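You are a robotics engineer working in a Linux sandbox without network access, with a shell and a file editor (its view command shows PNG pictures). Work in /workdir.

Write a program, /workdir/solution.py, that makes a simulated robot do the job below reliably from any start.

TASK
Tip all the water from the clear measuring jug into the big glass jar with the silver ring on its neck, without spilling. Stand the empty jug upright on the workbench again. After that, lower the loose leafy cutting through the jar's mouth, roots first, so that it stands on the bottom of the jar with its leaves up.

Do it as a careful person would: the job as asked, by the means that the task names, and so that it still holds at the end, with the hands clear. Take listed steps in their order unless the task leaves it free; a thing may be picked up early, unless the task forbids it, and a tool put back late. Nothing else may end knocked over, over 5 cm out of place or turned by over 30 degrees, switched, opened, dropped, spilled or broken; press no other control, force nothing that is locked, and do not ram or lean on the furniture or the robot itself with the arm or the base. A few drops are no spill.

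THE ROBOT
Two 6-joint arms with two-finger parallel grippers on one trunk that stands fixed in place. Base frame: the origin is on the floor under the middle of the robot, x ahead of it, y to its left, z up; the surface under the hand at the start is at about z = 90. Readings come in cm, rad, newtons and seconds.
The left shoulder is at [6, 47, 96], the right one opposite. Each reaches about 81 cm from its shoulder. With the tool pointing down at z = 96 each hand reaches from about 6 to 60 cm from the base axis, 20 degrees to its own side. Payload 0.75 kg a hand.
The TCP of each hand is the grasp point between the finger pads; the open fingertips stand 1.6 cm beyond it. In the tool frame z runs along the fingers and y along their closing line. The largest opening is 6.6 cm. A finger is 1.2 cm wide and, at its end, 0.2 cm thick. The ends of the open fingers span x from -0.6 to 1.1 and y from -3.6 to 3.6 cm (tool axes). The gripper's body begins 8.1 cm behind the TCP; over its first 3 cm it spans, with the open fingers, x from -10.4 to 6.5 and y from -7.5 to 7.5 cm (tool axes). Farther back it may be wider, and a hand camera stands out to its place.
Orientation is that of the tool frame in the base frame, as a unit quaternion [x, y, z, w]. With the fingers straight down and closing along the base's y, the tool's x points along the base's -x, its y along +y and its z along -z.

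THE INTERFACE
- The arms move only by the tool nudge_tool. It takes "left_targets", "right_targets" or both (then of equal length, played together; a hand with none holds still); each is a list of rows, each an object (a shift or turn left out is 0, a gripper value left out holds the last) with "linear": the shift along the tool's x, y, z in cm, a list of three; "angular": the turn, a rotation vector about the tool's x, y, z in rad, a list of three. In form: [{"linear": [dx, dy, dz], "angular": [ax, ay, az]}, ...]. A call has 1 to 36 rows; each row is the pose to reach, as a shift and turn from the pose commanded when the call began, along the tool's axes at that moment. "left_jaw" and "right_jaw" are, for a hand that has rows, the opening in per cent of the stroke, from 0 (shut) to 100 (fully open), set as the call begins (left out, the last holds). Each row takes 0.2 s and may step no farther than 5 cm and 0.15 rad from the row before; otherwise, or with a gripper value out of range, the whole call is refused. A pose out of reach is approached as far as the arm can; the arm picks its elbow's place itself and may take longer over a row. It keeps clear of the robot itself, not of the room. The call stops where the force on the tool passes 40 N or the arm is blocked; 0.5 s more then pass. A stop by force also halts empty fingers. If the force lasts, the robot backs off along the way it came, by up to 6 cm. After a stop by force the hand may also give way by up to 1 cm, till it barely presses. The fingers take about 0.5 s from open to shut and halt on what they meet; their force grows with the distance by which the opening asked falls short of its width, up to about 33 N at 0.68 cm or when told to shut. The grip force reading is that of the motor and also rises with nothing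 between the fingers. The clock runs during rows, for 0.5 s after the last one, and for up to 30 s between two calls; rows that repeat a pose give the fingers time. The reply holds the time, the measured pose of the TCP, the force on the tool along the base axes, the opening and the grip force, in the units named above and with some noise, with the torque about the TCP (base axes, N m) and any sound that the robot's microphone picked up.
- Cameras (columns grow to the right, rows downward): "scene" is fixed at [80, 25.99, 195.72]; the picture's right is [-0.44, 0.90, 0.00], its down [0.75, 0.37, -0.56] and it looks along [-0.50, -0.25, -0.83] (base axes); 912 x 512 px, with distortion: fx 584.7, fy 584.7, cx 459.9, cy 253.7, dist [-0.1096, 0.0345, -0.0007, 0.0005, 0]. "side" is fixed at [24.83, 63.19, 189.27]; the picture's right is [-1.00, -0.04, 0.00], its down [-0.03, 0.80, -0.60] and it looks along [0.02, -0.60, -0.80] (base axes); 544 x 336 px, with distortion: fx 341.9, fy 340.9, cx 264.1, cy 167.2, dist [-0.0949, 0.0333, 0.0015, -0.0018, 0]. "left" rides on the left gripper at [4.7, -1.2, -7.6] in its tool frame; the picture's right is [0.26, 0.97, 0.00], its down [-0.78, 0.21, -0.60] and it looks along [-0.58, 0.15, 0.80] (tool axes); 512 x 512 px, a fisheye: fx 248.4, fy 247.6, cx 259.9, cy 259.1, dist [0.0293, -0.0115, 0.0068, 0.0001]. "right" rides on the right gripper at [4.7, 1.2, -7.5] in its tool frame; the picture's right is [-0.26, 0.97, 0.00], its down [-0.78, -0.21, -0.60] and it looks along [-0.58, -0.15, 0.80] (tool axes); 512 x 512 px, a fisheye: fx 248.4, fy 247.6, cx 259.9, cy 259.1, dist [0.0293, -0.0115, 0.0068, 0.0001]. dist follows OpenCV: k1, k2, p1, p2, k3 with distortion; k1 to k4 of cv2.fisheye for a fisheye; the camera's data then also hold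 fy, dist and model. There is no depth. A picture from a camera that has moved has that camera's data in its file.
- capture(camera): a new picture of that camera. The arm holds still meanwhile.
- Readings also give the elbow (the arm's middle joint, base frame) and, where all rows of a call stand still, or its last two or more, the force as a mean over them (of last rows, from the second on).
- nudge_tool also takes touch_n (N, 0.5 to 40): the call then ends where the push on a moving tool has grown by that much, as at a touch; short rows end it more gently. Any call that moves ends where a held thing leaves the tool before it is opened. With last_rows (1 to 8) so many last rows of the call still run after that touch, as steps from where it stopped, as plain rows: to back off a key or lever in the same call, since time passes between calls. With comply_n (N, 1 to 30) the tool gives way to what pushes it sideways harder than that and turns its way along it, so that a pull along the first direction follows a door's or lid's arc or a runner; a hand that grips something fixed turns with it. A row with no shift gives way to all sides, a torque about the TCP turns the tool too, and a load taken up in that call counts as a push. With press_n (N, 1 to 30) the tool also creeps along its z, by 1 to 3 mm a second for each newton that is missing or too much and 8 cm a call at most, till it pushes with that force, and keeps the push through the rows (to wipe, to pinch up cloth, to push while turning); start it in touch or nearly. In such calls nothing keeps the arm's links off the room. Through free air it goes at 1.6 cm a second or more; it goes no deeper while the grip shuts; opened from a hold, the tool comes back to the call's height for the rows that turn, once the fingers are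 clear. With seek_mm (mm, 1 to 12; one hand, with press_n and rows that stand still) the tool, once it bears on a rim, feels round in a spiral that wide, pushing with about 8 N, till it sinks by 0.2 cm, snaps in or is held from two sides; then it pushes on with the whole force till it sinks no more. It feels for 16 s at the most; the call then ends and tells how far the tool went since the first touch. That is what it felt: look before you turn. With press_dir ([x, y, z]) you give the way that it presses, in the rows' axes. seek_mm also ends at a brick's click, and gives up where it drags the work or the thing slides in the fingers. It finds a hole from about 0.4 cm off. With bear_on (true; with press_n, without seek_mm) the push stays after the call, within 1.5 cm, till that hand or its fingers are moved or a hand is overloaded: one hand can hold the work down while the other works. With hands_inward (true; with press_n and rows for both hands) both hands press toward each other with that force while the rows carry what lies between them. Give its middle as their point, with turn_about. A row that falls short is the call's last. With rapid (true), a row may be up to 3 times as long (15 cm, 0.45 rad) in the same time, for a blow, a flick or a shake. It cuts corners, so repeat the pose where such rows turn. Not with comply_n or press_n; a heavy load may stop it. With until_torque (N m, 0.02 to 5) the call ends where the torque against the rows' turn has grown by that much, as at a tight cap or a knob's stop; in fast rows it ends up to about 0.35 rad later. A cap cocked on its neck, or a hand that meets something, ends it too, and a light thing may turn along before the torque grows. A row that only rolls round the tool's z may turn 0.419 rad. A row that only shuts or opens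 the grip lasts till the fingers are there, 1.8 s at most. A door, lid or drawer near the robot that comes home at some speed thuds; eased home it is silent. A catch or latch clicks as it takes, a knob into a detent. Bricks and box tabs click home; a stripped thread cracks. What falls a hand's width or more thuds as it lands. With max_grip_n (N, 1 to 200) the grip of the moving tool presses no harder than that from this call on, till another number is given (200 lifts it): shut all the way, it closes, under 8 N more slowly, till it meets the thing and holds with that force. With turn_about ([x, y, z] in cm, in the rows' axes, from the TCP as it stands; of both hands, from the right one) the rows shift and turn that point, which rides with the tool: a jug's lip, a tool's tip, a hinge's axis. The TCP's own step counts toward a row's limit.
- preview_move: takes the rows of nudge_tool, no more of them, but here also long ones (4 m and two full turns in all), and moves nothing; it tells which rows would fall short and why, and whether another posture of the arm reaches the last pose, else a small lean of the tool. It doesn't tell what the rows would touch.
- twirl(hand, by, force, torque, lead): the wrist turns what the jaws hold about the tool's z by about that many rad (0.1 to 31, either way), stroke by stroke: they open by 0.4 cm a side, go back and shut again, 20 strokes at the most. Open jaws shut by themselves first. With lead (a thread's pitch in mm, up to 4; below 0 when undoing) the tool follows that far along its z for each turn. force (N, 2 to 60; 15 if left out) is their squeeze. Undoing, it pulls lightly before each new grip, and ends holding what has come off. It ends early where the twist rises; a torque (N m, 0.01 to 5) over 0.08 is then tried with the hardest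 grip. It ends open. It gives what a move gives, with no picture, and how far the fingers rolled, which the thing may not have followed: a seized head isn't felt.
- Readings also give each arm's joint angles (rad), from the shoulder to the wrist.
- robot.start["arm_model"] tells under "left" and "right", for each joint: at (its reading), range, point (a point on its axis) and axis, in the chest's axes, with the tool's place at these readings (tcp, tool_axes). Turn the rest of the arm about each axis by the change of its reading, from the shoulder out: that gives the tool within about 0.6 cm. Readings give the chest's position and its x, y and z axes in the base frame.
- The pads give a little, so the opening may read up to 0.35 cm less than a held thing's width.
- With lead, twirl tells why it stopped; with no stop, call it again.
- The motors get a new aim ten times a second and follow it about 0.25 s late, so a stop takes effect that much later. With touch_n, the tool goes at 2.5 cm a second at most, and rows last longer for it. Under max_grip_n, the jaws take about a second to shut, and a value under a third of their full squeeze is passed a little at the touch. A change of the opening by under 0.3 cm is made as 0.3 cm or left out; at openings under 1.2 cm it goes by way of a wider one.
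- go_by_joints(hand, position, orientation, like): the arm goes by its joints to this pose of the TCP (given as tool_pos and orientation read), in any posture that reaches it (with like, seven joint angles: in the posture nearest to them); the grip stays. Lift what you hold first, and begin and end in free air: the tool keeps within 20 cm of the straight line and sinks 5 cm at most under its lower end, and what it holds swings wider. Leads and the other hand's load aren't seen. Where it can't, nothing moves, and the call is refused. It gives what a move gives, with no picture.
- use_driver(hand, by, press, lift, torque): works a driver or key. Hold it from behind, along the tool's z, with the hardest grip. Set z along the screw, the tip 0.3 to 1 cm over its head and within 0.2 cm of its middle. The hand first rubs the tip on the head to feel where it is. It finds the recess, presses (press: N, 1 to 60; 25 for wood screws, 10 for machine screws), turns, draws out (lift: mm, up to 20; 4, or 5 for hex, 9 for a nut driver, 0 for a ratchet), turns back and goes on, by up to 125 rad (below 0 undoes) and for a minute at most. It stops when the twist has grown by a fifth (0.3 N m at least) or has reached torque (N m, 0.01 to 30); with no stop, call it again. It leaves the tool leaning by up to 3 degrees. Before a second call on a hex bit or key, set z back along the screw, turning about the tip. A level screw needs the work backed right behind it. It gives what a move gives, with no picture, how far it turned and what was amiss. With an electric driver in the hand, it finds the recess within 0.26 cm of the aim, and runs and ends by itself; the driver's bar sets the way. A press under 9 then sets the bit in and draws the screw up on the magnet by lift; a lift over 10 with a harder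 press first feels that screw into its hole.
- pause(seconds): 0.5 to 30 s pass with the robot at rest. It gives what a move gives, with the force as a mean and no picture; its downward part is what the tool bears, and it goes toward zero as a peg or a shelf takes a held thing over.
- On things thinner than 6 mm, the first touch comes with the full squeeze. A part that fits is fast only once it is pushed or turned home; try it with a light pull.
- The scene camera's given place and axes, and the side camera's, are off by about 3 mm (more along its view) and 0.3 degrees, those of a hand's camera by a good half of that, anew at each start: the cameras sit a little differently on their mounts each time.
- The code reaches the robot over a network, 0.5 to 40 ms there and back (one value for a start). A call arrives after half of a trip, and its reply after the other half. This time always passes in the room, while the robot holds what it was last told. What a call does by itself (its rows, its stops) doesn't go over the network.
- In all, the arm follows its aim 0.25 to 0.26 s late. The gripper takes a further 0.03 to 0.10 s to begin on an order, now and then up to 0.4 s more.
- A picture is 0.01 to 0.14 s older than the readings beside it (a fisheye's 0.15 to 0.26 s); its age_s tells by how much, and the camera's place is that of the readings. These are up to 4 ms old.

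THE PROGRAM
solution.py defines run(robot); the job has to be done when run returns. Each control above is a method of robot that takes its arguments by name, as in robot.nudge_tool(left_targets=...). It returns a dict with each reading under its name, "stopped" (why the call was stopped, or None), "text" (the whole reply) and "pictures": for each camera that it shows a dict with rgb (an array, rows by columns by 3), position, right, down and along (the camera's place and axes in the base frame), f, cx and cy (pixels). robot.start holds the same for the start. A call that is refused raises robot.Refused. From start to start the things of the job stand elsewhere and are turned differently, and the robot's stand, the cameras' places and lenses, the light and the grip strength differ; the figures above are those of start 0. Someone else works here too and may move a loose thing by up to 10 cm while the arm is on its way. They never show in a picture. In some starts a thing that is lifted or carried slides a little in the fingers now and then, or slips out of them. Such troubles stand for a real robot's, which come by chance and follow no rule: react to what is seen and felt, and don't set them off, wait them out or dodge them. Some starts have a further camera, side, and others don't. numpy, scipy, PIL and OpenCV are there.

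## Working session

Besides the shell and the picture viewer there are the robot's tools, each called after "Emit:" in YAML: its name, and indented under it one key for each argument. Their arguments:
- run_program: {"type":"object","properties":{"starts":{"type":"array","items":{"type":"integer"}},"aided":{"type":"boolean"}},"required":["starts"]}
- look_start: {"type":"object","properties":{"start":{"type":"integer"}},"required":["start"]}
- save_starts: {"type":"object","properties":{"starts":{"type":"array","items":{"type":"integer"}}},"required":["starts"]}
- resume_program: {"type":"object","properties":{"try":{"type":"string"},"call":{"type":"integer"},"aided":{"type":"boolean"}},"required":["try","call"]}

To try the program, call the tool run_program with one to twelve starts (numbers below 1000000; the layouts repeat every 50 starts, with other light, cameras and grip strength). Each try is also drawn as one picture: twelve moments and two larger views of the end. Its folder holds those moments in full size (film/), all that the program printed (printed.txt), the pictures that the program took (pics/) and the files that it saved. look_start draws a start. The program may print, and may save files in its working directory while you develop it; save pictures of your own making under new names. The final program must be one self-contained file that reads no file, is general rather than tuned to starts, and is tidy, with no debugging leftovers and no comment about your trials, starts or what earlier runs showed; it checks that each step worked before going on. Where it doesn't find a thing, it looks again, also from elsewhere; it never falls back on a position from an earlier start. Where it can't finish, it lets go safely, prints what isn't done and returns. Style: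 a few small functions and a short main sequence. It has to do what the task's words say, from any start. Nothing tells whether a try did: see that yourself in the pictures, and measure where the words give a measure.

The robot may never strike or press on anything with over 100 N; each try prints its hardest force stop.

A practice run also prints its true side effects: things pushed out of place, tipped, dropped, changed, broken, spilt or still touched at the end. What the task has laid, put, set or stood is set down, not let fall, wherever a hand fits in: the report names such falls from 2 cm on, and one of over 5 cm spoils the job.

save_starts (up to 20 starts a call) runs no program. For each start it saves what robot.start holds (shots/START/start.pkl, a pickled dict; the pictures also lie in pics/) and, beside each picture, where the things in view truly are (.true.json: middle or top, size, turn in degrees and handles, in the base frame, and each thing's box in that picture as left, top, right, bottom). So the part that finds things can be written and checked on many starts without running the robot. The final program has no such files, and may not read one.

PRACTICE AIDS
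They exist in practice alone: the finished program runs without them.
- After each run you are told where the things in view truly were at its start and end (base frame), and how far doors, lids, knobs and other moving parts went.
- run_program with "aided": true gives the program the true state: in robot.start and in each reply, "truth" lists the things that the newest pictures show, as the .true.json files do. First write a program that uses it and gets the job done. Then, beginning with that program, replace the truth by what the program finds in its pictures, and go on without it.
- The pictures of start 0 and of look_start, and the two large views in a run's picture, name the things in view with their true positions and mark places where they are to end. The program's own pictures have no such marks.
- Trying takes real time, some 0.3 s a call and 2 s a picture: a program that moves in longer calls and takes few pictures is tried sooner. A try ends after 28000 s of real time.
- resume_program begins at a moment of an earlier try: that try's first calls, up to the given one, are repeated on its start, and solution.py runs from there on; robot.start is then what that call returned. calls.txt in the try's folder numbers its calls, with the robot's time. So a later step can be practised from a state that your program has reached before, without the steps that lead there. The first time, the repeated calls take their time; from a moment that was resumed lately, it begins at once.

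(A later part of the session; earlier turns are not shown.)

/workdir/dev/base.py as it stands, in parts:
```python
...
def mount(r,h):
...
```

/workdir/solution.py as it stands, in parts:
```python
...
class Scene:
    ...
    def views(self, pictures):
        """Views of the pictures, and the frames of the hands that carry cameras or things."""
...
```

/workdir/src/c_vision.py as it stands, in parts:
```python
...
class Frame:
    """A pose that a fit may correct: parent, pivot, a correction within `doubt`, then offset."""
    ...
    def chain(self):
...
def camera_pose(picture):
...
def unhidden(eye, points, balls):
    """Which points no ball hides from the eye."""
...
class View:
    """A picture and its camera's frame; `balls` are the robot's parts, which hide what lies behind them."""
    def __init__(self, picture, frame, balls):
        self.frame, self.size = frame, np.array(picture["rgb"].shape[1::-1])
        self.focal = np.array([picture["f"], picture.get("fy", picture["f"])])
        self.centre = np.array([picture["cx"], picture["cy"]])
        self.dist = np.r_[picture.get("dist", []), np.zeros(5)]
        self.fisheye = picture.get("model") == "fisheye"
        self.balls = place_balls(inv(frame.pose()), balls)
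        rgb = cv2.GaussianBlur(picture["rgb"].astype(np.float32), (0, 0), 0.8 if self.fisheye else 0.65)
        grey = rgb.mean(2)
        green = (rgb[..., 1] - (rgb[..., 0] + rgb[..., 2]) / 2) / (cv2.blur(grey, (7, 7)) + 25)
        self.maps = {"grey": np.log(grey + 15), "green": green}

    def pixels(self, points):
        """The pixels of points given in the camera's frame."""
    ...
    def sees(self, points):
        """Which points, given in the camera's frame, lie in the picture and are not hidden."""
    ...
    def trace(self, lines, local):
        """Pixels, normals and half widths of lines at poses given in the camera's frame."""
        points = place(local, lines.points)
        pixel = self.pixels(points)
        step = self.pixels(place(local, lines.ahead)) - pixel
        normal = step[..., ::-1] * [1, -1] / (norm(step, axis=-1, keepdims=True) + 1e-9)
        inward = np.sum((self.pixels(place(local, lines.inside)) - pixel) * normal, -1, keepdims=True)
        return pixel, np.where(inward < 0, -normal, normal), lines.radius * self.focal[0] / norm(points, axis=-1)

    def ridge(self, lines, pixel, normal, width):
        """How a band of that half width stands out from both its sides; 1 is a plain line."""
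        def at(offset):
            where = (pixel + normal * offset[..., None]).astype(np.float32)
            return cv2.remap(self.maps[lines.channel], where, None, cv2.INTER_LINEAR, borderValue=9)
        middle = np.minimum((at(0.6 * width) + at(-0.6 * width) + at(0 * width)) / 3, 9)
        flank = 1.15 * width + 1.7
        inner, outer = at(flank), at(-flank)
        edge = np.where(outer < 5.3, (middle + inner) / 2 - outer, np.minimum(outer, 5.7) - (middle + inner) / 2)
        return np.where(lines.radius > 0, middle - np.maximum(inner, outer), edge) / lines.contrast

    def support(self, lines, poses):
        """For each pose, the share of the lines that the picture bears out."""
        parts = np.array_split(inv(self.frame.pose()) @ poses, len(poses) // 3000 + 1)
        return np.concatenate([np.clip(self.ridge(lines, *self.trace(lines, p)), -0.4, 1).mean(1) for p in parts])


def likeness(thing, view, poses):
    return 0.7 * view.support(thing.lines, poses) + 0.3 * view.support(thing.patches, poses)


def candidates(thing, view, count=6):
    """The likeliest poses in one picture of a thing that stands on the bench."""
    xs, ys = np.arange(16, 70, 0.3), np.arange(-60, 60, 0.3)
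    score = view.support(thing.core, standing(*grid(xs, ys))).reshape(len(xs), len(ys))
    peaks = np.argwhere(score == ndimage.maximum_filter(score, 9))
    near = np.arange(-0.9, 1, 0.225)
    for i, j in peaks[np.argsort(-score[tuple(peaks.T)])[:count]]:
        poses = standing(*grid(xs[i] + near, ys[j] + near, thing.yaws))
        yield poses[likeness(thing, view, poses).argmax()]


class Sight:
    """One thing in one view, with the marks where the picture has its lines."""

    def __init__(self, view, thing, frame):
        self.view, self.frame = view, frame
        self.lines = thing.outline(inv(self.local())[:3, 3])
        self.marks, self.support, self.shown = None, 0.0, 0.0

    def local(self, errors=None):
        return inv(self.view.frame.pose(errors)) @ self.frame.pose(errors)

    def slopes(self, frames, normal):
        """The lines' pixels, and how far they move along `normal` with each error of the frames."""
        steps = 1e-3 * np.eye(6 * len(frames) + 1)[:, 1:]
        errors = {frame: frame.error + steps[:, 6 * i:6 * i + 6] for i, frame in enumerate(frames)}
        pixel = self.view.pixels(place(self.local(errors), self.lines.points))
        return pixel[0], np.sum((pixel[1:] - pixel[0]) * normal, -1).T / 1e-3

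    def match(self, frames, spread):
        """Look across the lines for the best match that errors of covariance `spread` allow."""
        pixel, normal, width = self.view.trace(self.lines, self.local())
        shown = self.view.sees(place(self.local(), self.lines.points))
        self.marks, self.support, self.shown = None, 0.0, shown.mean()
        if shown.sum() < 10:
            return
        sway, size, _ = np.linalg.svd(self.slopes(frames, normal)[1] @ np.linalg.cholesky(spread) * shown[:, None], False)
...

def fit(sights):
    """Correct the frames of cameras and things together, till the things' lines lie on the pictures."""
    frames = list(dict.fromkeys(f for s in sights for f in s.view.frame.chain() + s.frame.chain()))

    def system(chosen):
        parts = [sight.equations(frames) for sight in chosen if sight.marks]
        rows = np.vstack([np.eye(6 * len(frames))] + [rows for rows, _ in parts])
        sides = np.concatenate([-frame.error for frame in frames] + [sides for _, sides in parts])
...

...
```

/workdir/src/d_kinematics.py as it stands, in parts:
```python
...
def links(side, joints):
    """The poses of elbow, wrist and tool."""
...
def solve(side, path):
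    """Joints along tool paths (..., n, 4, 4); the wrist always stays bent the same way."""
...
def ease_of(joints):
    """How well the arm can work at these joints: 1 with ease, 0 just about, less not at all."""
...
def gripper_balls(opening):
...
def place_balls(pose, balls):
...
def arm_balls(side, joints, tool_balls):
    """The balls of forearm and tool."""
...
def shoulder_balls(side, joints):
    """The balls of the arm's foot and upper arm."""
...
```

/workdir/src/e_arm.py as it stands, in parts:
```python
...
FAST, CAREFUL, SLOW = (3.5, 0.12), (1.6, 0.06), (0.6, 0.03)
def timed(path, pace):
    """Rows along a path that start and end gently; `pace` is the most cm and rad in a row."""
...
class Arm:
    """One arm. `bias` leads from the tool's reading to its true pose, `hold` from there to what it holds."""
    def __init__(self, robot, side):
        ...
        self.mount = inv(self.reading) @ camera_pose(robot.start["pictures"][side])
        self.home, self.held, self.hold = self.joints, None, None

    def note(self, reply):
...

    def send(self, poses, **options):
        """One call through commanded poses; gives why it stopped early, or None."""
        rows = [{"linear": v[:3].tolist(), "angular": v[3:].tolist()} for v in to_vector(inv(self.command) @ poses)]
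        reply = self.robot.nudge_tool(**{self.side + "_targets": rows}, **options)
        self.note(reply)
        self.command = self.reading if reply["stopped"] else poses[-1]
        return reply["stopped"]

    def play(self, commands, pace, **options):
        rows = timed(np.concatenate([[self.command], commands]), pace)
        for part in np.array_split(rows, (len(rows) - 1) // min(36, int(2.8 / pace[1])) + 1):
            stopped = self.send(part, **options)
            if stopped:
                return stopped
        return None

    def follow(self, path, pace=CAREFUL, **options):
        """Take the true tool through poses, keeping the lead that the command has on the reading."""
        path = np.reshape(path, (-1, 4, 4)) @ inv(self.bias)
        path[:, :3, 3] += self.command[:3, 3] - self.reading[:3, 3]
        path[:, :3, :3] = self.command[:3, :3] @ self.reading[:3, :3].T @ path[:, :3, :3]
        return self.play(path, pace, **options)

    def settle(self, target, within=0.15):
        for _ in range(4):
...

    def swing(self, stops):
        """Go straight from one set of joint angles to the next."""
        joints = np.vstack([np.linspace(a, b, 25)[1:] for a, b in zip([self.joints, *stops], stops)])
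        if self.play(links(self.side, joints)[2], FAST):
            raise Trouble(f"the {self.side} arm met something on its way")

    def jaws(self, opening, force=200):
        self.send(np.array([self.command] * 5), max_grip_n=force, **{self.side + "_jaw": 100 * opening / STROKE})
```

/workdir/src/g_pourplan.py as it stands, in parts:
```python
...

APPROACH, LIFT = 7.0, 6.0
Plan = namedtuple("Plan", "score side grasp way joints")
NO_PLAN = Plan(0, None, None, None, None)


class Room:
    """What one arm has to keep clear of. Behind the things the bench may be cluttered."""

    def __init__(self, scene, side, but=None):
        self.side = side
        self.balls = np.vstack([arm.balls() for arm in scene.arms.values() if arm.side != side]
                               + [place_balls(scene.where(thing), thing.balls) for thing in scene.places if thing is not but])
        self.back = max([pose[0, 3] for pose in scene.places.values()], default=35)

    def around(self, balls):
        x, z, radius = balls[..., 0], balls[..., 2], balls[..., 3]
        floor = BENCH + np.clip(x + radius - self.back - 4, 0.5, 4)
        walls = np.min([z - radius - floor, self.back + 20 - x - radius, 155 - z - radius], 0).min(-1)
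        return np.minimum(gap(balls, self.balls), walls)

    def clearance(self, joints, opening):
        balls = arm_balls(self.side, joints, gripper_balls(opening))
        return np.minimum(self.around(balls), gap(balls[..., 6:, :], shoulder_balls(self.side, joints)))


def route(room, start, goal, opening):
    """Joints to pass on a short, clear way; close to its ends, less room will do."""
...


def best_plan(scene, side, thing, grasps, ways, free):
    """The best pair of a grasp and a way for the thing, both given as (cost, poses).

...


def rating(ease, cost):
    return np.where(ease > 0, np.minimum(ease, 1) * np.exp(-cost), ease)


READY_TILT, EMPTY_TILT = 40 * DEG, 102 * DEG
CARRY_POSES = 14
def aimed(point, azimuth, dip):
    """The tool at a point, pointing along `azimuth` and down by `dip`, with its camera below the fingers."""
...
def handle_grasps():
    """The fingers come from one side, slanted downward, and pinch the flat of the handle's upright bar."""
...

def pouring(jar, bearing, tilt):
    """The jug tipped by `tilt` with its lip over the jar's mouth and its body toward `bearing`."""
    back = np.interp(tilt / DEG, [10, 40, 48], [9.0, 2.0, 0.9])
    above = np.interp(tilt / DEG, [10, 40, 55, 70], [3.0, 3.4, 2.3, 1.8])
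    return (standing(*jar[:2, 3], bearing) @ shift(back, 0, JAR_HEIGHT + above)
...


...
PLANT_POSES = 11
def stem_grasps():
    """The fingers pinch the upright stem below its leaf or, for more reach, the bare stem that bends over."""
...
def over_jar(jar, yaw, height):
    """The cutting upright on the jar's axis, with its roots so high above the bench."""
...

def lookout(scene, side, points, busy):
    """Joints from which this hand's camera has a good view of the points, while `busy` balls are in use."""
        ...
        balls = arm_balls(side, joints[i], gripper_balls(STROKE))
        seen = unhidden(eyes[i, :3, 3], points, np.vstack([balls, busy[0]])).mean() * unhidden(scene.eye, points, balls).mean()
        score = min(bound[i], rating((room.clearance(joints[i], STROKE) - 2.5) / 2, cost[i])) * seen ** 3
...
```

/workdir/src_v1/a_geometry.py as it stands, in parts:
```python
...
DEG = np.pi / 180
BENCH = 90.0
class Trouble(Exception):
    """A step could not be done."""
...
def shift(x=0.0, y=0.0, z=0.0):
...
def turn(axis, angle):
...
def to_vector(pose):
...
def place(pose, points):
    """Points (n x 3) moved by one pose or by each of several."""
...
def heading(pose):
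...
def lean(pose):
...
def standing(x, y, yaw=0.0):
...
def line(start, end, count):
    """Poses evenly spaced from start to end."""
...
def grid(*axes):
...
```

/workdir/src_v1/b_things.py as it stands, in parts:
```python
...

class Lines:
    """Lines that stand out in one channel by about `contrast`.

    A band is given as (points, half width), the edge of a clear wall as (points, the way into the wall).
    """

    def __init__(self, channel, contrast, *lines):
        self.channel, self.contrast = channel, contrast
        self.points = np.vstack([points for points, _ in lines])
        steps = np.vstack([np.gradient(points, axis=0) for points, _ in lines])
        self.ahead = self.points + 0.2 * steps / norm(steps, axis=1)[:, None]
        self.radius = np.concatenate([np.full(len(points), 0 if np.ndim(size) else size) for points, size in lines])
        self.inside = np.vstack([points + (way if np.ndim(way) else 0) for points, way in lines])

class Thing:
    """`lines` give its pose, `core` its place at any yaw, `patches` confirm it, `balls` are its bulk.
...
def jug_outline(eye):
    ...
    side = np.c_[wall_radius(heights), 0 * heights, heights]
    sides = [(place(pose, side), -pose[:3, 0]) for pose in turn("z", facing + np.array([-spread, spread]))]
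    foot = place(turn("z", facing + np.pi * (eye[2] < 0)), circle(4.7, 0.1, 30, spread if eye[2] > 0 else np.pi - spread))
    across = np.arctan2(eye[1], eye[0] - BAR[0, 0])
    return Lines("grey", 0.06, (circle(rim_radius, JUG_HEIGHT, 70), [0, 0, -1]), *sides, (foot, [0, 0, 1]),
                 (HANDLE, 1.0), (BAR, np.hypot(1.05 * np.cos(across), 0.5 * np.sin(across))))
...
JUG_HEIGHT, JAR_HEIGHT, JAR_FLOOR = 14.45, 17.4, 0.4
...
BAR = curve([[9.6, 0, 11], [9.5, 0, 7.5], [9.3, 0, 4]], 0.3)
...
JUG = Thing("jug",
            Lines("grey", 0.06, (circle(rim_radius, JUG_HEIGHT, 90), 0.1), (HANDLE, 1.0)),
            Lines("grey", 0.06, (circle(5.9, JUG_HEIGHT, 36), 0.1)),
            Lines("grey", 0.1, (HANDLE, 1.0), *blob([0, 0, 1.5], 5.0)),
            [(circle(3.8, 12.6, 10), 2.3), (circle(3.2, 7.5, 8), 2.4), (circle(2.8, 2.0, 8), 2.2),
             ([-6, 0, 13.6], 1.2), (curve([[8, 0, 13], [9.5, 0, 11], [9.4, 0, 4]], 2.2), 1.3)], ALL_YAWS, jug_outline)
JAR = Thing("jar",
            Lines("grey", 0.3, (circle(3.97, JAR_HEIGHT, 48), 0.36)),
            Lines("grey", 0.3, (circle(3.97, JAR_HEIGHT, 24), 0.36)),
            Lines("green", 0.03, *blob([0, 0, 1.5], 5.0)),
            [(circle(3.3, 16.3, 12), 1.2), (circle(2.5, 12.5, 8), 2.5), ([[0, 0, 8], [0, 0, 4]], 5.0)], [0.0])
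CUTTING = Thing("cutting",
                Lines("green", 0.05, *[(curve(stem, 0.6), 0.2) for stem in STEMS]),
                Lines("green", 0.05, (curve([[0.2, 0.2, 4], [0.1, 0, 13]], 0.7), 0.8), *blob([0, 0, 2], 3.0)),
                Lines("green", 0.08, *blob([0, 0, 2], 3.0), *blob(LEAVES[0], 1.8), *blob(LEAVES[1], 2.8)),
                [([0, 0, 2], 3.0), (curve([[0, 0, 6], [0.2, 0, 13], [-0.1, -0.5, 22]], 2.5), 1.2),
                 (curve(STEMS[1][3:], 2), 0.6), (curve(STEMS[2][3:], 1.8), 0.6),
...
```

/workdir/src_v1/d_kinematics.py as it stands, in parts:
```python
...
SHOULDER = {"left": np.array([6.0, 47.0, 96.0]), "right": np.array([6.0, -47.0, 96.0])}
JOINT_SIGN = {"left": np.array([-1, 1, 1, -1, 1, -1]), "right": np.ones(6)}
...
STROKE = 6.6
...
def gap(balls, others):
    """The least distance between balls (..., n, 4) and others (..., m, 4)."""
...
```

View /workdir/pics/a.png

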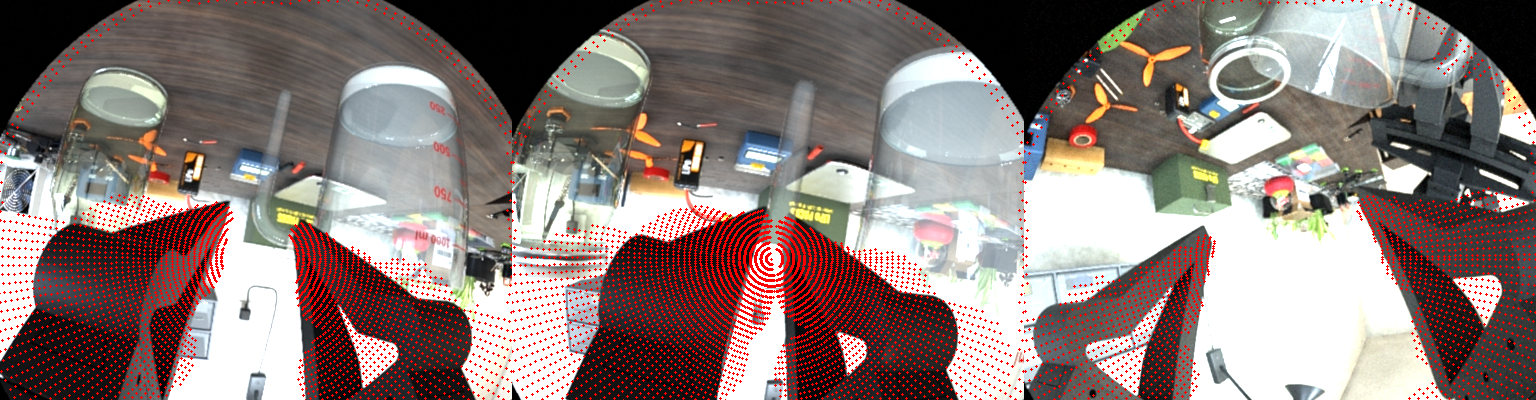

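```bash
cd /workdir; python - <<'E'
p='src/c_vision.py'; s=open(p).read()
a=s.index("    def ridge("); b=s.index("    def support(")
s=s[:a]+'''    def ridge(self, lines, pixel, normal, width):
        """How a band of that half width stands out from both its sides, or an edge of none; 1 is a plain line."""
        def at(offset, channel=lines.channel):
            where = (pixel + normal * offset[..., None]).astype(np.float32)
            return cv2.remap(self.maps[channel], where, None, cv2.INTER_LINEAR, borderMode=cv2.BORDER_REPLICATE)
        middle, flank = (at(0.6 * width) + at(-0.6 * width) + at(0 * width)) / 3, 1.15 * width + 1.7
        band = middle - np.maximum(at(flank), at(-flank))
        if np.all(width > 0):
            return band / lines.contrast
        slope = at(0 * width, "slope").view(np.complex64)[..., 0] * (normal @ [1, -1j])
        return np.where(width > 0, band, abs(slope.real) - abs(slope.imag)) / lines.contrast

'''+s[b:]
s=s.replace('''        self.maps = {"grey": np.log(grey + 15), "green": green}
''','''        grey = np.log(grey + 15)
        self.maps = {"grey": grey, "green": green, "slope": 2 * np.dstack(np.gradient(grey)[::-1])}
''')
s=s.replace('''        step = self.pixels(place(local, lines.ahead)) - pixel
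        normal = step[..., ::-1] * [1, -1] / (norm(step, axis=-1, keepdims=True) + 1e-9)
        inward = np.sum((self.pixels(place(local, lines.inside)) - pixel) * normal, -1, keepdims=True)
        return pixel, np.where(inward < 0, -normal, normal), lines.radius * self.focal[0] / norm(points, axis=-1)
''','''        step = self.pixels(place(local, lines.ahead)) - pixel
        normal = step[..., ::-1] * [1, -1] / (norm(step, axis=-1, keepdims=True) + 1e-9)
        return pixel, normal, lines.radius * self.focal[0] / norm(points, axis=-1)
''')
a=s.index("def likeness(")
s=s[:a]+'''def likeness(thing, view, poses):
    return 0.7 * view.support(thing.lines, poses) + 0.3 * view.support(thing.patches, poses)


def candidates(thing, view):
    """The likeliest poses in one picture of a thing that stands on the bench."""
    xs, ys = np.arange(16, 70, 0.3), np.arange(-60, 60, 0.3)
    spots = standing(*grid(xs, ys))
    shown = view.sees(place(inv(view.frame.pose()), spots[:, :3, 3] + thing.core.points.mean(0)))
    score = np.full(len(spots), -1.0)
    score[shown] = view.support(thing.core, spots[shown])
    score = score.reshape(len(xs), len(ys))
    peaks = np.argwhere(score == ndimage.maximum_filter(score, 9))
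    near, best = np.arange(-0.9, 1, 0.225), []
    for i, j in peaks[np.argsort(-score[tuple(peaks.T)])[:6]]:
        poses = standing(*grid(xs[i] + near, ys[j] + near, thing.yaws))
        like = likeness(thing, view, poses)
        best.append((like.max(), poses[like.argmax()]))
    return [pose for _, pose in sorted(best, key=lambda pair: -pair[0])[:2]]


class Sight:
    """One thing in one view, with the marks where the picture has its lines."""

    def __init__(self, view, thing, frame):
        self.view, self.frame = view, frame
        self.lines = thing.outline(inv(self.local())[:3, 3])
        self.marks, self.support, self.shown = None, 0.0, 0.0

    def local(self, errors=None):
        return inv(self.view.frame.pose(errors)) @ self.frame.pose(errors)

    def slopes(self, frames):
        """The lines' pixels, and how they move with each error of the frames."""
        steps = 1e-3 * np.eye(6 * len(frames) + 1)[:, 1:]
        errors = {frame: frame.error + steps[:, 6 * i:6 * i + 6] for i, frame in enumerate(frames)}
        pixel = self.view.pixels(place(self.local(errors), self.lines.points))
        return pixel[0], np.moveaxis(pixel[1:] - pixel[0], 0, -1) / 1e-3

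    def match(self, frames, spread):
        """Look round the lines for the best match that errors of covariance `spread` allow."""
        shown = self.view.sees(place(self.local(), self.lines.points))
        self.marks, self.support, self.shown = None, 0.0, shown.mean()
        if shown.sum() < 12:
            return
        pixel, normal, width = (part[shown] for part in self.view.trace(self.lines, self.local()))
        sways = self.slopes(frames)[1][shown] @ np.linalg.cholesky(spread)
        sways = sways @ np.linalg.svd(np.vstack(sways), False)[2][:6].T
        reach = int(np.clip(3 * norm(sways, axis=2).max(), 10, 56))
        offsets = np.transpose(grid(*[np.arange(-reach, reach + 1)] * 2))
        ridges = np.clip(self.view.ridge(self.lines, pixel + offsets[:, None], normal, width), 0, 1)
        best, chance = best_sway(ridges.reshape(2 * reach + 1, 2 * reach + 1, -1).astype(np.float32), sways)
        near = pixel + sways @ best + np.linspace(-1, 1, 7)[:, None, None] * normal * (1.2 + width[:, None] / 4)
        profile = self.view.ridge(self.lines, near, normal, width)
        weight = np.clip(profile.max(0), 0, 1)
        self.support = (weight.mean() - chance) / (1.001 - chance)
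        if self.support > 0.35:
            self.marks = shown, near[profile.argmax(0), np.arange(len(pixel))], normal, weight / (1 + width / 4)

    def equations(self, frames):
        """Weighted rows and right-hand sides that pull the lines onto their marks."""
        shown, marks, normal, weight = self.marks
        pixel, slopes = self.slopes(frames)
        miss = np.sum((marks - pixel[shown]) * normal, -1)
        weight = weight / np.sqrt(1 + np.minimum(miss * weight, 4 * np.median(abs(miss)) + 3) ** 2)
        return np.einsum("nik,ni,n->nk", slopes[shown], normal, weight), miss * weight


def best_sway(ridges, sways):
    """The mix of sways that lays the lines on the highest ridges round them, and the score of mere chance."""
    rng, middle, each = np.random.default_rng(0), len(ridges) // 2, np.arange(len(sways))
    size = norm(sways, axis=(0, 1)) / np.sqrt(len(sways))
    tried = 1.3 * rng.standard_normal((int(min(60 * np.prod(1 + size / 1.5), 16000)), len(size)))
    for slack in 3, 2, 1, 0:
        wide = cv2.dilate(ridges, np.ones((2 * slack + 1, 2 * slack + 1)))
        column, row = np.clip(np.rint(tried @ sways.transpose(1, 2, 0)).astype(int) + middle, 0, 2 * middle)
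        top = tried[np.argsort(0.003 * np.sum(tried ** 2, 1) - wide[column, row, each].mean(1))[:60]]
        jitter = np.linspace(0, 1, 40)[:, None, None] * np.minimum(0.7 * slack / size, 0.7)
        tried = np.vstack(top + jitter * rng.standard_normal((40,) + top.shape))
    return top[0], cv2.dilate(ridges, np.ones((2, 2))).mean()


'''+s[s.index("def fit("):]
open(p,'w').write(s)

p='src/b_things.py'; s=open(p).read()
a=s.index("class Lines:"); b=s.index("class Thing:")
s=s[:a]+'''class Lines:
    """Lines, given as (points, half width), that stand out in one channel by about `contrast`. Edges have no width."""

    def __init__(self, channel, contrast, *lines):
        self.channel, self.contrast = channel, contrast
        self.points = np.vstack([points for points, _ in lines])
        steps = np.vstack([np.gradient(points, axis=0) for points, _ in lines])
        self.ahead = self.points + 0.2 * steps / norm(steps, axis=1)[:, None]
        self.radius = np.concatenate([np.full(len(points), radius) for points, radius in lines])


'''+s[b:]
s=s.replace("sides = [(place(pose, side), -pose[:3, 0]) for","sides = [(place(pose, side), 0) for").replace("70), [0, 0, -1]), *sides, (foot, [0, 0, 1]),","70), 0), *sides, (foot, 0),")
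open(p,'w').write(s)
E
cat > src/f_scene.py <<'E'
# ---------------------------------------------------------------- what is where

FIXED_DOUBT = [0.25] * 3 + [0.2 * DEG] * 3
HAND_DOUBT = [0.45] * 3 + [1.9 * DEG, 1.9 * DEG, 3.5 * DEG]
MOUNT_DOUBT = [0.05] * 3 + [0.1 * DEG] * 3
STANDING_DOUBT = [0.8, 0.8, 0.1, 0.2 * DEG, 0.2 * DEG, 5 * DEG]
GUESS_DOUBT = [1.8, 1.8, 0.1, 0.2 * DEG, 0.2 * DEG, 6 * DEG]
HOLD_DOUBT = [0.3, 0.15, 0.3] + [3 * DEG] * 3


class Look:
    """Things fitted to a set of pictures, from where they are believed to be or from a guess."""

    def __init__(self, scene, pictures, things, guess=None):
        self.scene, self.frames = scene, {}
        self.hands = {side: Frame(arm.reading, HAND_DOUBT) for side, arm in scene.arms.items()}
        balls = np.vstack([arm.balls() for arm in scene.arms.values()])
        self.views = {name: View(picture, self.camera(name, picture), balls) for name, picture in pictures.items()}
        for thing in things:
            arm = scene.holder(thing)
            if arm:
                self.frames[thing] = Frame(np.eye(4), HOLD_DOUBT, self.hands[arm.side], arm.hold)
            elif guess is not None and thing is things[-1]:
                self.frames[thing] = Frame(guess, GUESS_DOUBT)
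            else:
                self.frames[thing] = Frame(scene.places[thing], STANDING_DOUBT)
        self.sights = {(thing, name): Sight(view, thing, self.frames[thing])
                       for thing in things for name, view in self.views.items()}
        fit(list(self.sights.values()))

    def camera(self, name, picture):
        if name in self.hands:
            return Frame(self.scene.arms[name].mount, MOUNT_DOUBT, self.hands[name])
        return Frame(camera_pose(picture), FIXED_DOUBT)

    def cameras(self, thing):
        """The cameras that bear the thing out."""
        return [name for name in self.views if self.sights[thing, name].marks]

    def evidence(self, thing):
        pose = self.frames[thing].pose()[None]
        return sum(self.sights[thing, name].shown * (likeness(thing, self.views[name], pose)[0] + self.sights[thing, name].support)
                   for name in self.cameras(thing))

    def keep(self):
        used = {frame for sight in self.sights.values() if sight.marks for frame in sight.view.frame.chain() + sight.frame.chain()}
        for side, arm in self.scene.arms.items():
            if self.hands[side] in used:
                arm.bias = inv(arm.reading) @ self.hands[side].pose()
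        for thing, frame in self.frames.items():
            arm = self.scene.holder(thing)
            if not arm:
                self.scene.places[thing] = frame.pose()
            elif frame in used:
                arm.hold = inv(arm.pose) @ frame.pose()
        return self


class Scene:
    """The two arms and where the things are believed to be."""

    def __init__(self, robot):
        self.robot = robot
        self.arms = {side: Arm(robot, side) for side in SHOULDER}
        self.eye, self.places = np.array(robot.start["pictures"]["scene"]["position"]), {}

    def where(self, thing):
        holder = self.holder(thing)
        return holder.pose @ holder.hold if holder else self.places[thing]

    def holder(self, thing):
        return next((arm for arm in self.arms.values() if arm.held is thing), None)

    def other(self, arm):
        return next(other for other in self.arms.values() if other is not arm)

    def travel(self, arm, goal):
        if np.max(abs(goal - arm.joints)) > 0.06:
            arm.swing(route(Room(self, arm.side), arm.joints, goal, arm.opening))

    def capture(self):
        reply = self.robot.pause(seconds=0.5)
        for arm in self.arms.values():
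            arm.note(reply)
        return {name: self.robot.capture(camera=name)["pictures"][name] for name in ("scene", *self.arms)}

    def look(self, thing):
        """Measure the thing and the jar afresh."""
        return Look(self, self.capture(), [JAR, thing]).keep()

    def find(self, pictures, thing):
        """Search the pictures for a standing thing; it counts as found where two cameras agree."""
        things = [JAR, thing] if JAR in self.places and thing is not JAR else [thing]
        guesses = [pose for view in Look(self, pictures, []).views.values() for pose in candidates(thing, view)]
        guesses += [self.places[thing]] if thing in self.places else []
        best = max((Look(self, pictures, things, guess) for guess in guesses), key=lambda look: look.evidence(thing))
        return len(best.cameras(thing)) > 1 and best.evidence(thing) > 1.2 and best.keep()
E
git mv 2>/dev/null; mv src/g_pourplan.py src/g_plan.py; python - <<'E'
p='/workdir/src/g_plan.py'; s=open(p).read()
a=s.index("APPROACH, LIFT"); b=s.index("def route(")
s=s[:a]+'''APPROACH, LIFT = 7.0, 6.0
Plan = namedtuple("Plan", "score arm grasp way joints")
NO_PLAN = Plan(0, None, None, None, None)


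class Room:
    """What one arm has to keep clear of. Behind the things the bench may be cluttered."""

    def __init__(self, scene, side, but=None):
        self.side = side
        self.balls = np.vstack([arm.balls() for arm in scene.arms.values() if arm.side != side]
                               + [place_balls(scene.where(thing), thing.balls) for thing in scene.places if thing is not but])
        self.back = max([pose[0, 3] for pose in scene.places.values()], default=35)

    def around(self, balls):
        x, z, radius = balls[..., 0], balls[..., 2], balls[..., 3]
        floor = BENCH + np.clip(x + radius - self.back - 7, 0.5, 11)
        walls = np.min([z - radius - floor, self.back + 22 - x - radius, 160 - z - radius], 0).min(-1)
        return np.minimum(gap(balls, self.balls), walls)

    def clearance(self, joints, opening):
        balls = arm_balls(self.side, joints, gripper_balls(opening))
        return np.minimum(self.around(balls), gap(balls[..., 6:, :], shoulder_balls(self.side, joints)))


'''+s[b:]
a=s.index("def best_plan("); b=s.index("def rating(")
s=s[:a]+'''def best_plan(scene, thing, grasps, ways, free):
    """The best arm, grasp and way for the thing; grasps and ways are given as (cost, poses).

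    The thing itself has to be clear of the room in the slice `free` of its way.
    """
    holder, best = scene.holder(thing), NO_PLAN
    grasps = [(0, inv(holder.hold))] if holder else grasps
    cost = np.add.outer([cost for cost, _ in ways], [cost for cost, _ in grasps])
    tools = np.array([way for _, way in ways])[:, None] @ np.array([grasp for _, grasp in grasps])[:, None]
    tools = np.concatenate([tools[:, :, :1] @ shift(z=0 if holder else -APPROACH), tools], 2)
    for arm in [holder] if holder else scene.arms.values():
        room, joints = Room(scene, arm.side, but=thing), solve(arm.side, tools)
        bound = rating(ease_of(joints).min(-1) + (0.3 if holder else 0), cost)
        for w, g in zip(*np.unravel_index(np.argsort(-bound, None)[:600], bound.shape)):
            if bound[w, g] <= best.score:
                break
            load = place_balls(ways[w][1], thing.balls)
            clear = min(room.clearance(joints[w, g], 3.0).min(), room.around(load[free]).min(initial=9),
                        gap(load, shoulder_balls(arm.side, joints[w, g, 1:])).min())
            score = min(bound[w, g], rating((clear - (0 if holder else 0.5)) / 2, cost[w, g]))
            if score > best.score:
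                best = Plan(score, arm, grasps[g][1], ways[w][1], joints[w, g])
    return best


'''+s[b:]
s=s.replace('''    back = np.interp(tilt / DEG, [10, 40, 48], [9.0, 2.0, 0.9])
    above = np.interp(tilt / DEG, [10, 40, 55, 70], [3.0, 3.4, 2.3, 1.8])''','''    back = np.interp(tilt / DEG, [10, 40, 52], [9.0, 2.8, 1.1])
    above = np.interp(tilt / DEG, [10, 40, 52, 62, 75], [3.5, 4.2, 3.7, 2.9, 2.3])''')
s=s.replace('''def pouring(jar''','''def top_grasps():
    """The fingers come from above and pinch the top of the handle: enough to slide the jug, not to lift it."""
    return [(abs(dip - 90) / 100, aimed((9.1, 0, 12.4), np.pi, dip * DEG) @ turn("z", roll))
            for dip, roll in product(range(45, 121, 15), (0, np.pi))]


def pouring(jar''')
a=s.index("def lookout(")
s=s[:a]+'''Job = namedtuple("Job", "thing grasps ways carry loose_grasps")
POUR = Job(JUG, handle_grasps(), pour_ways, CARRY_POSES, top_grasps())
PLANT = Job(CUTTING, stem_grasps(), plant_ways, PLANT_POSES, stem_grasps())


def job_plan(scene, job, start=None):
    ways = job.ways(scene.where(job.thing) if start is None else start, scene.places[JAR])
    return best_plan(scene, job.thing, job.grasps, ways, slice(1, job.carry))


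def shifting_ways(scene, job):
    """Ways to turn the thing on the bench, and to draw it a little aside, till its job can be done."""
    start, others = scene.places[job.thing], np.vstack([place_balls(pose, thing.balls) for thing, pose in scene.places.items()
                                                        if thing is not job.thing])
    share, ways = np.linspace(0, 1, 10), []
    for aside, twist in product((0, 5, -5), np.array([-130, -90, -60, -35, 0, 35, 60, 90, 130]) * DEG):
        way = shift(0, aside * share, 0.2 * (share > 0)) @ start @ turn("z", twist * share)
        gaps = gap(place_balls(way, job.thing.balls), others)
        score = job_plan(scene, job, way[-1]).score if gaps.min() >= min(gaps[0], 1.5) else 0
        if score:
            ways.append((abs(aside) / 8 + abs(twist) / 3 - np.log(score), way))
    return ways


def lookout(scene, arm, points, busy):
    """Joints from which this hand's camera has a good view of the points, while `busy` balls are in use."""
    room, target = Room(scene, arm.side), (points.min(0) + points.max(0)) / 2
    room.balls = np.vstack([room.balls, busy.reshape(-1, 4)])
    azimuth, dip, distance, roll, off = grid(np.arange(0, 360, 15) * DEG, np.array([25, 38, 50, 62]) * DEG,
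                                             [26, 33, 41], [0, np.pi], np.array([5, 18, 40]) * DEG)
    tools = aimed(target, azimuth, dip) @ shift(z=-distance) @ turn("z", roll) @ turn("y", off) @ shift(*-arm.mount[:3, 3])
    eyes, joints = tools @ arm.mount, solve(arm.side, tools[:, None])[:, 0]
    crossing = norm(np.cross((eyes[:, :3, 3] - target) / distance[:, None], scene.eye - target), axis=1) / norm(scene.eye - target)
    cost = distance / 40 + off / 3 + abs(dip - 50 * DEG) + (1 - crossing)
    best, bound = (0, arm.joints), rating(ease_of(joints), cost)
    for i in np.argsort(-bound):
        if bound[i] <= best[0]:
            break
        balls, local = arm_balls(arm.side, joints[i], gripper_balls(STROKE)), place(inv(eyes[i]), points)
        seen = np.mean(unhidden(eyes[i, :3, 3], points, np.vstack([balls, busy[0]])) & (local[:, 2] > 0.6 * norm(local, axis=1)))
        score = min(bound[i], rating((room.clearance(joints[i], STROKE) - 2.5) / 2, cost[i]))
        score *= seen ** 3 * (0.1 + unhidden(scene.eye, points, balls).mean()) / 1.1
        if score > best[0]:
            best = score, joints[i]
    return best[1]


'''
open(p,'w').write(s)
E
cat > src/h_steps.py <<'E'
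# ---------------------------------------------------------------- the steps

THINGS = JAR, JUG, CUTTING
SURVEYS = np.array([[0.3, -0.55, 1.3, 0, 1.9, 0], [0.75, -0.2, 0.95, 0, 1.95, 0], [0, -0.3, 1.0, 0.3, 1.8, 0]])
RAISED = np.array([0, -0.5, 1.38, 0, 1.9, 0])
POURING = (0.4, 0.012)


def park(scene, posture=SURVEYS[0]):
    for arm in scene.arms.values():
        scene.travel(arm, posture * JOINT_SIGN[arm.side])


def survey(scene, things):
    """Look over the bench, from one posture after another, till the things are found."""
    for posture in SURVEYS:
        park(scene, posture)
        pictures = scene.capture()
        things = [thing for thing in things if not scene.find(pictures, thing)]
        if not things:
            return park(scene)
    raise Trouble(f"the {things[0].name} is not to be found")


def differs(pose, other, by):
    change = to_vector(inv(pose) @ other)
    return norm(change[:3]) > by or norm(change[3:]) > 7 * by * DEG


def grip(scene, thing, plan):
    """Close in on the thing by the hand's own camera, and shut the fingers on it."""
    arm = plan.arm
    arm.jaws(grip_opening(thing, plan.grasp))
    scene.travel(arm, plan.joints[0])
    for distance in 3.5, 3.5, -0.3:
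        if arm.side not in scene.look(thing).cameras(thing) or differs(scene.places[thing], plan.way[0], 2.2):
            raise Trouble(f"the {thing.name} is not where it was")
        target = scene.places[thing] @ plan.grasp @ shift(z=-distance)
        arm.follow(target)
        if distance > 0:
            arm.settle(target, 0.2)
    arm.jaws(0)
    arm.held, arm.hold, arm.trail = thing, inv(arm.pose) @ scene.places[thing], [scene.places[thing]]


def grip_opening(thing, grasp):
    return 4.2 if thing is JUG and grasp[2, 3] > BAR[0, 2] else 3.1


def carry(arm, poses, pace=CAREFUL):
    """Take the held thing through poses, and remember the way."""
    arm.trail += list(np.reshape(poses, (-1, 4, 4)))
    arm.follow(poses @ inv(arm.hold), pace)


def watch(scene, arm):
    """Measure the held thing and the jar afresh; gives the jar's pose."""
    look = scene.look(arm.held)
    if not (arm.opening > 0.4 if arm.held is JUG else arm.side in look.cameras(CUTTING)):
        lost, arm.held = arm.held, None
        raise Trouble(f"the {lost.name} is not in the fingers")
    if not look.cameras(JAR) and any(look.sights[JAR, name].shown > 0.6 for name in look.views):
        if not scene.find(scene.capture(), JAR):
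            raise Trouble("the jar is out of sight")
    return scene.places[JAR]


def release(scene, arm):
    thing, grasp = arm.held, inv(arm.hold)
    scene.places[thing], arm.held = standing(*scene.where(thing)[:2, 3], heading(scene.where(thing))), None
    arm.jaws(grip_opening(thing, grasp))
    arm.follow(arm.pose @ shift(z=-APPROACH))


def set_down(scene, arm, spot):
    """Lower the held thing till it bears on the spot, let go and draw back."""
    arm.follow(shift(z=1.8) @ spot @ inv(arm.hold))
    watch(scene, arm)
    arm.settle(shift(z=1.0) @ spot @ inv(arm.hold), 0.25)
    arm.follow(shift(z=-0.4) @ spot @ inv(arm.hold), SLOW)
    if scene.where(arm.held)[2, 3] > spot[2, 3] + 0.3:
        arm.follow(shift(z=-0.4) @ spot @ inv(arm.hold), SLOW)
    release(scene, arm)


def put_back(scene, arm):
    """Take the held thing back the way it came, and stand it where it stood."""
    if len(arm.trail) > 1:
        arm.follow(np.array(arm.trail[:0:-1]) @ inv(arm.hold))
    set_down(scene, arm, arm.trail[0])


def turn_round(scene, job):
    """Turn the thing on the bench, as it can't be taken the way it stands."""
    ways = shifting_ways(scene, job)
    plan = best_plan(scene, job.thing, job.loose_grasps, ways, slice(0)) if ways else NO_PLAN
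    if not plan.score:
        raise Trouble(f"the {job.thing.name} is out of reach")
    grip(scene, job.thing, plan)
    carry(plan.arm, plan.way[1:], (1.0, 0.06))
    release(scene, plan.arm)
    survey(scene, [job.thing])


def fetch(scene, job, watched):
    """Lift the thing and bring it to the jar, where the other hand's camera looks on; gives the plan."""
    if not job_plan(scene, job).score:
        turn_round(scene, job)
    plan = job_plan(scene, job)
    if not plan.score:
        raise Trouble(f"the {job.thing.name} is out of reach")
    arm, other = plan.arm, scene.other(plan.arm)
    grip(scene, job.thing, plan)
    carry(arm, plan.way[1])
    for _ in range(3):
        jar, plan = watch(scene, arm), job_plan(scene, job)
        if not plan.score:
            break
        index, points = watched
        points = np.vstack([place(jar, JAR.lines.points), place(plan.way[index], points)])
        busy = np.concatenate([arm_balls(arm.side, plan.joints[1:], gripper_balls(1)), place_balls(plan.way, job.thing.balls)], 1)
        other.jaws(STROKE)
        scene.travel(other, lookout(scene, other, points, arm_balls(arm.side, plan.joints[index + 1], gripper_balls(1)), busy))
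        if not differs(watch(scene, arm), jar, 2):
            carry(arm, plan.way[2:job.carry])
            if not differs(watch(scene, arm), jar, 2):
                return plan
    raise Trouble(f"no way to bring the {job.thing.name} to the jar")


def pour(scene):
    plan = fetch(scene, POUR, (CARRY_POSES + 4, JUG.lines.points))
    arm, bearing, jar = plan.arm, heading(plan.way[CARRY_POSES]), scene.places[JAR]
    tilts = np.array([10, 36, 48, 60, 74, EMPTY_TILT / DEG]) * DEG
    for start, end in zip(tilts, tilts[1:]):
        way = pouring(scene.places[JAR], bearing, np.linspace(start, end, 7)[1:])
        carry(arm, way, POURING if end > 50 * DEG else (0.9, 0.04))
        if differs(watch(scene, arm), jar, 2.5):
            raise Trouble("the jar has moved")
        arm.settle(pouring(scene.places[JAR], bearing, end) @ inv(arm.hold), 0.35)
    scene.robot.pause(seconds=3)
    if lean(scene.where(JUG)) < 93 * DEG:
        raise Trouble("the jug does not tip far enough")


def stand_jug(scene):
    if scene.holder(JUG):
        put_back(scene, scene.holder(JUG))
    survey(scene, THINGS)


def plant(scene):
    plan = fetch(scene, PLANT, (PLANT_POSES - 1, CUTTING.lines.points[CUTTING.lines.points[:, 2] < 16]))
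    arm, yaw, jar = plan.arm, heading(plan.way[PLANT_POSES]), scene.places[JAR]
    for height in JAR_HEIGHT + 1.5, JAR_HEIGHT + 1.2, 14.5, 7:
        target = over_jar(scene.places[JAR], yaw, height)
        arm.trail.append(target)
        arm.settle(target @ inv(arm.hold))
        if differs(watch(scene, arm), jar, 2.5):
            raise Trouble("the jar has moved")
    set_down(scene, arm, over_jar(scene.places[JAR], yaw, JAR_FLOOR))
    park(scene)
    scene.places[CUTTING] = over_jar(scene.places[JAR], heading(scene.places[CUTTING]), JAR_FLOOR)
    if not scene.look(CUTTING).cameras(CUTTING):
        print("The cutting was let go in the jar, but is not seen standing there.")


def let_go(scene):
    """Stand down whatever is held, and draw back the hands."""
    for arm in scene.arms.values():
        if arm.held:
            put_back(scene, arm)
        elif arm.opening < 2:
            arm.jaws(3.1)
            arm.follow(arm.pose @ shift(z=-APPROACH))


def attempt(scene, step, things):
    """Do a step; after a trouble, let go, look for the things again and begin it anew."""
    for again in range(4):
        try:
            if again:
                survey(scene, things)
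            step(scene)
            return True
        except (Trouble, scene.robot.Refused) as trouble:
            print(f"{step.__name__}: {trouble}")
            let_go(scene)
    return False


def look_round(scene):
    park(scene, RAISED)
    survey(scene, THINGS)


def run(robot):
    scene = Scene(robot)
    steps = [(look_round, []), (pour, THINGS), (stand_jug, []), (plant, THINGS)]
    while steps and attempt(scene, *steps[0]):
        steps.pop(0)
    if steps:
        print("Not done:", ", ".join(step.__name__.replace("_", " ") for step, _ in steps))
E
python - <<'E'
p='/workdir/src/g_plan.py'; s=open(p).read()
s=s.replace('def lookout(scene, arm, points, busy):\n    """Joints from which this hand\'s camera has a good view of the points, while `busy` balls are in use."""','def lookout(scene, arm, points, hiding, busy):\n    """Joints from which this hand\'s camera sees the points past `hiding` balls, and keeps off `busy` balls."""').replace("np.vstack([balls, busy[0]])","np.vstack([balls, hiding])")
open(p,'w').write(s)
p='/workdir/src/e_arm.py'; s=open(p).read()
a=s.index("    def send("); b=s.index("    def settle(")
s=s[:a]+'''    def send(self, poses, **options):
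        """One call through commanded poses."""
        rows = [{"linear": v[:3].tolist(), "angular": v[3:].tolist()} for v in to_vector(inv(self.command) @ poses)]
        reply = self.robot.nudge_tool(**{self.side + "_targets": rows}, **options)
        self.note(reply)
        self.command = self.reading if reply["stopped"] else poses[-1]
        if reply["stopped"]:
            raise Trouble(f"the {self.side} arm was stopped: {reply['stopped']}")

    def play(self, commands, pace):
        rows = timed(np.concatenate([[self.command], commands]), pace)
        for part in np.array_split(rows, (len(rows) - 1) // min(36, int(2.8 / pace[1])) + 1):
            self.send(part)

    def follow(self, path, pace=CAREFUL):
        """Take the true tool through poses, keeping the lead that the command has on the reading."""
        path = np.reshape(path, (-1, 4, 4)) @ inv(self.bias)
        path[:, :3, 3] += self.command[:3, 3] - self.reading[:3, 3]
        path[:, :3, :3] = self.command[:3, :3] @ self.reading[:3, :3].T @ path[:, :3, :3]
        self.play(path, pace)

'''+s[b:]
s=s.replace('''        if self.play(links(self.side, joints)[2], FAST):
            raise Trouble(f"the {self.side} arm met something on its way")
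''','''        self.play(links(self.side, joints)[2], FAST)
        self.bias = np.eye(4)
''').replace("self.home, self.held, self.hold = self.joints, None, None","self.held, self.hold, self.trail = None, None, []")
s=s.replace('''    def jaws(self, opening, force=200):
        self.send(np.array([self.command] * 5), max_grip_n=force, **''','''    def jaws(self, opening):
        self.send(np.array([self.command] * 5), **''')
open(p,'w').write(s)
p='/workdir/src/c_vision.py'; s=open(p).read()
print(s[s.index("def fit("):])
E
sed -n 1,200p src/e_arm.py | tail -22
```

```text
def fit(sights):
    """Correct the frames of cameras and things together, till the things' lines lie on the pictures."""
    frames = list(dict.fromkeys(f for s in sights for f in s.view.frame.chain() + s.frame.chain()))

    def system(chosen):
        parts = [sight.equations(frames) for sight in chosen if sight.marks]
        rows = np.vstack([np.eye(6 * len(frames))] + [rows for rows, _ in parts])
        sides = np.concatenate([-frame.error for frame in frames] + [sides for _, sides in parts])
        return rows.T @ rows, rows.T @ sides

    for scale, sight in product((1, 0.4, 0.12), sights):
        sight.match(frames, scale ** 2 * inv(system([s for s in sights if s is not sight])[0]))
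        for _ in range(3):
            for frame, step in zip(frames, np.linalg.solve(*system(sights)).reshape(-1, 6)):
                frame.error = frame.error + step



        path = np.reshape(path, (-1, 4, 4)) @ inv(self.bias)
        path[:, :3, 3] += self.command[:3, 3] - self.reading[:3, 3]
        path[:, :3, :3] = self.command[:3, :3] @ self.reading[:3, :3].T @ path[:, :3, :3]
        self.play(path, pace)

    def settle(self, target, within=0.15):
        for _ in range(4):
            miss = to_vector(inv(self.pose) @ target)
            if norm(miss[:3]) < within and norm(miss[3:]) < 4 * within * DEG:
                break
            self.follow(target, SLOW)

    def swing(self, stops):
        """Go straight from one set of joint angles to the next."""
        joints = np.vstack([np.linspace(a, b, 25)[1:] for a, b in zip([self.joints, *stops], stops)])
        self.play(links(self.side, joints)[2], FAST)
        self.bias = np.eye(4)

    def jaws(self, opening):
        self.send(np.array([self.command] * 5), **{self.side + "_jaw": 100 * opening / STROKE})
```

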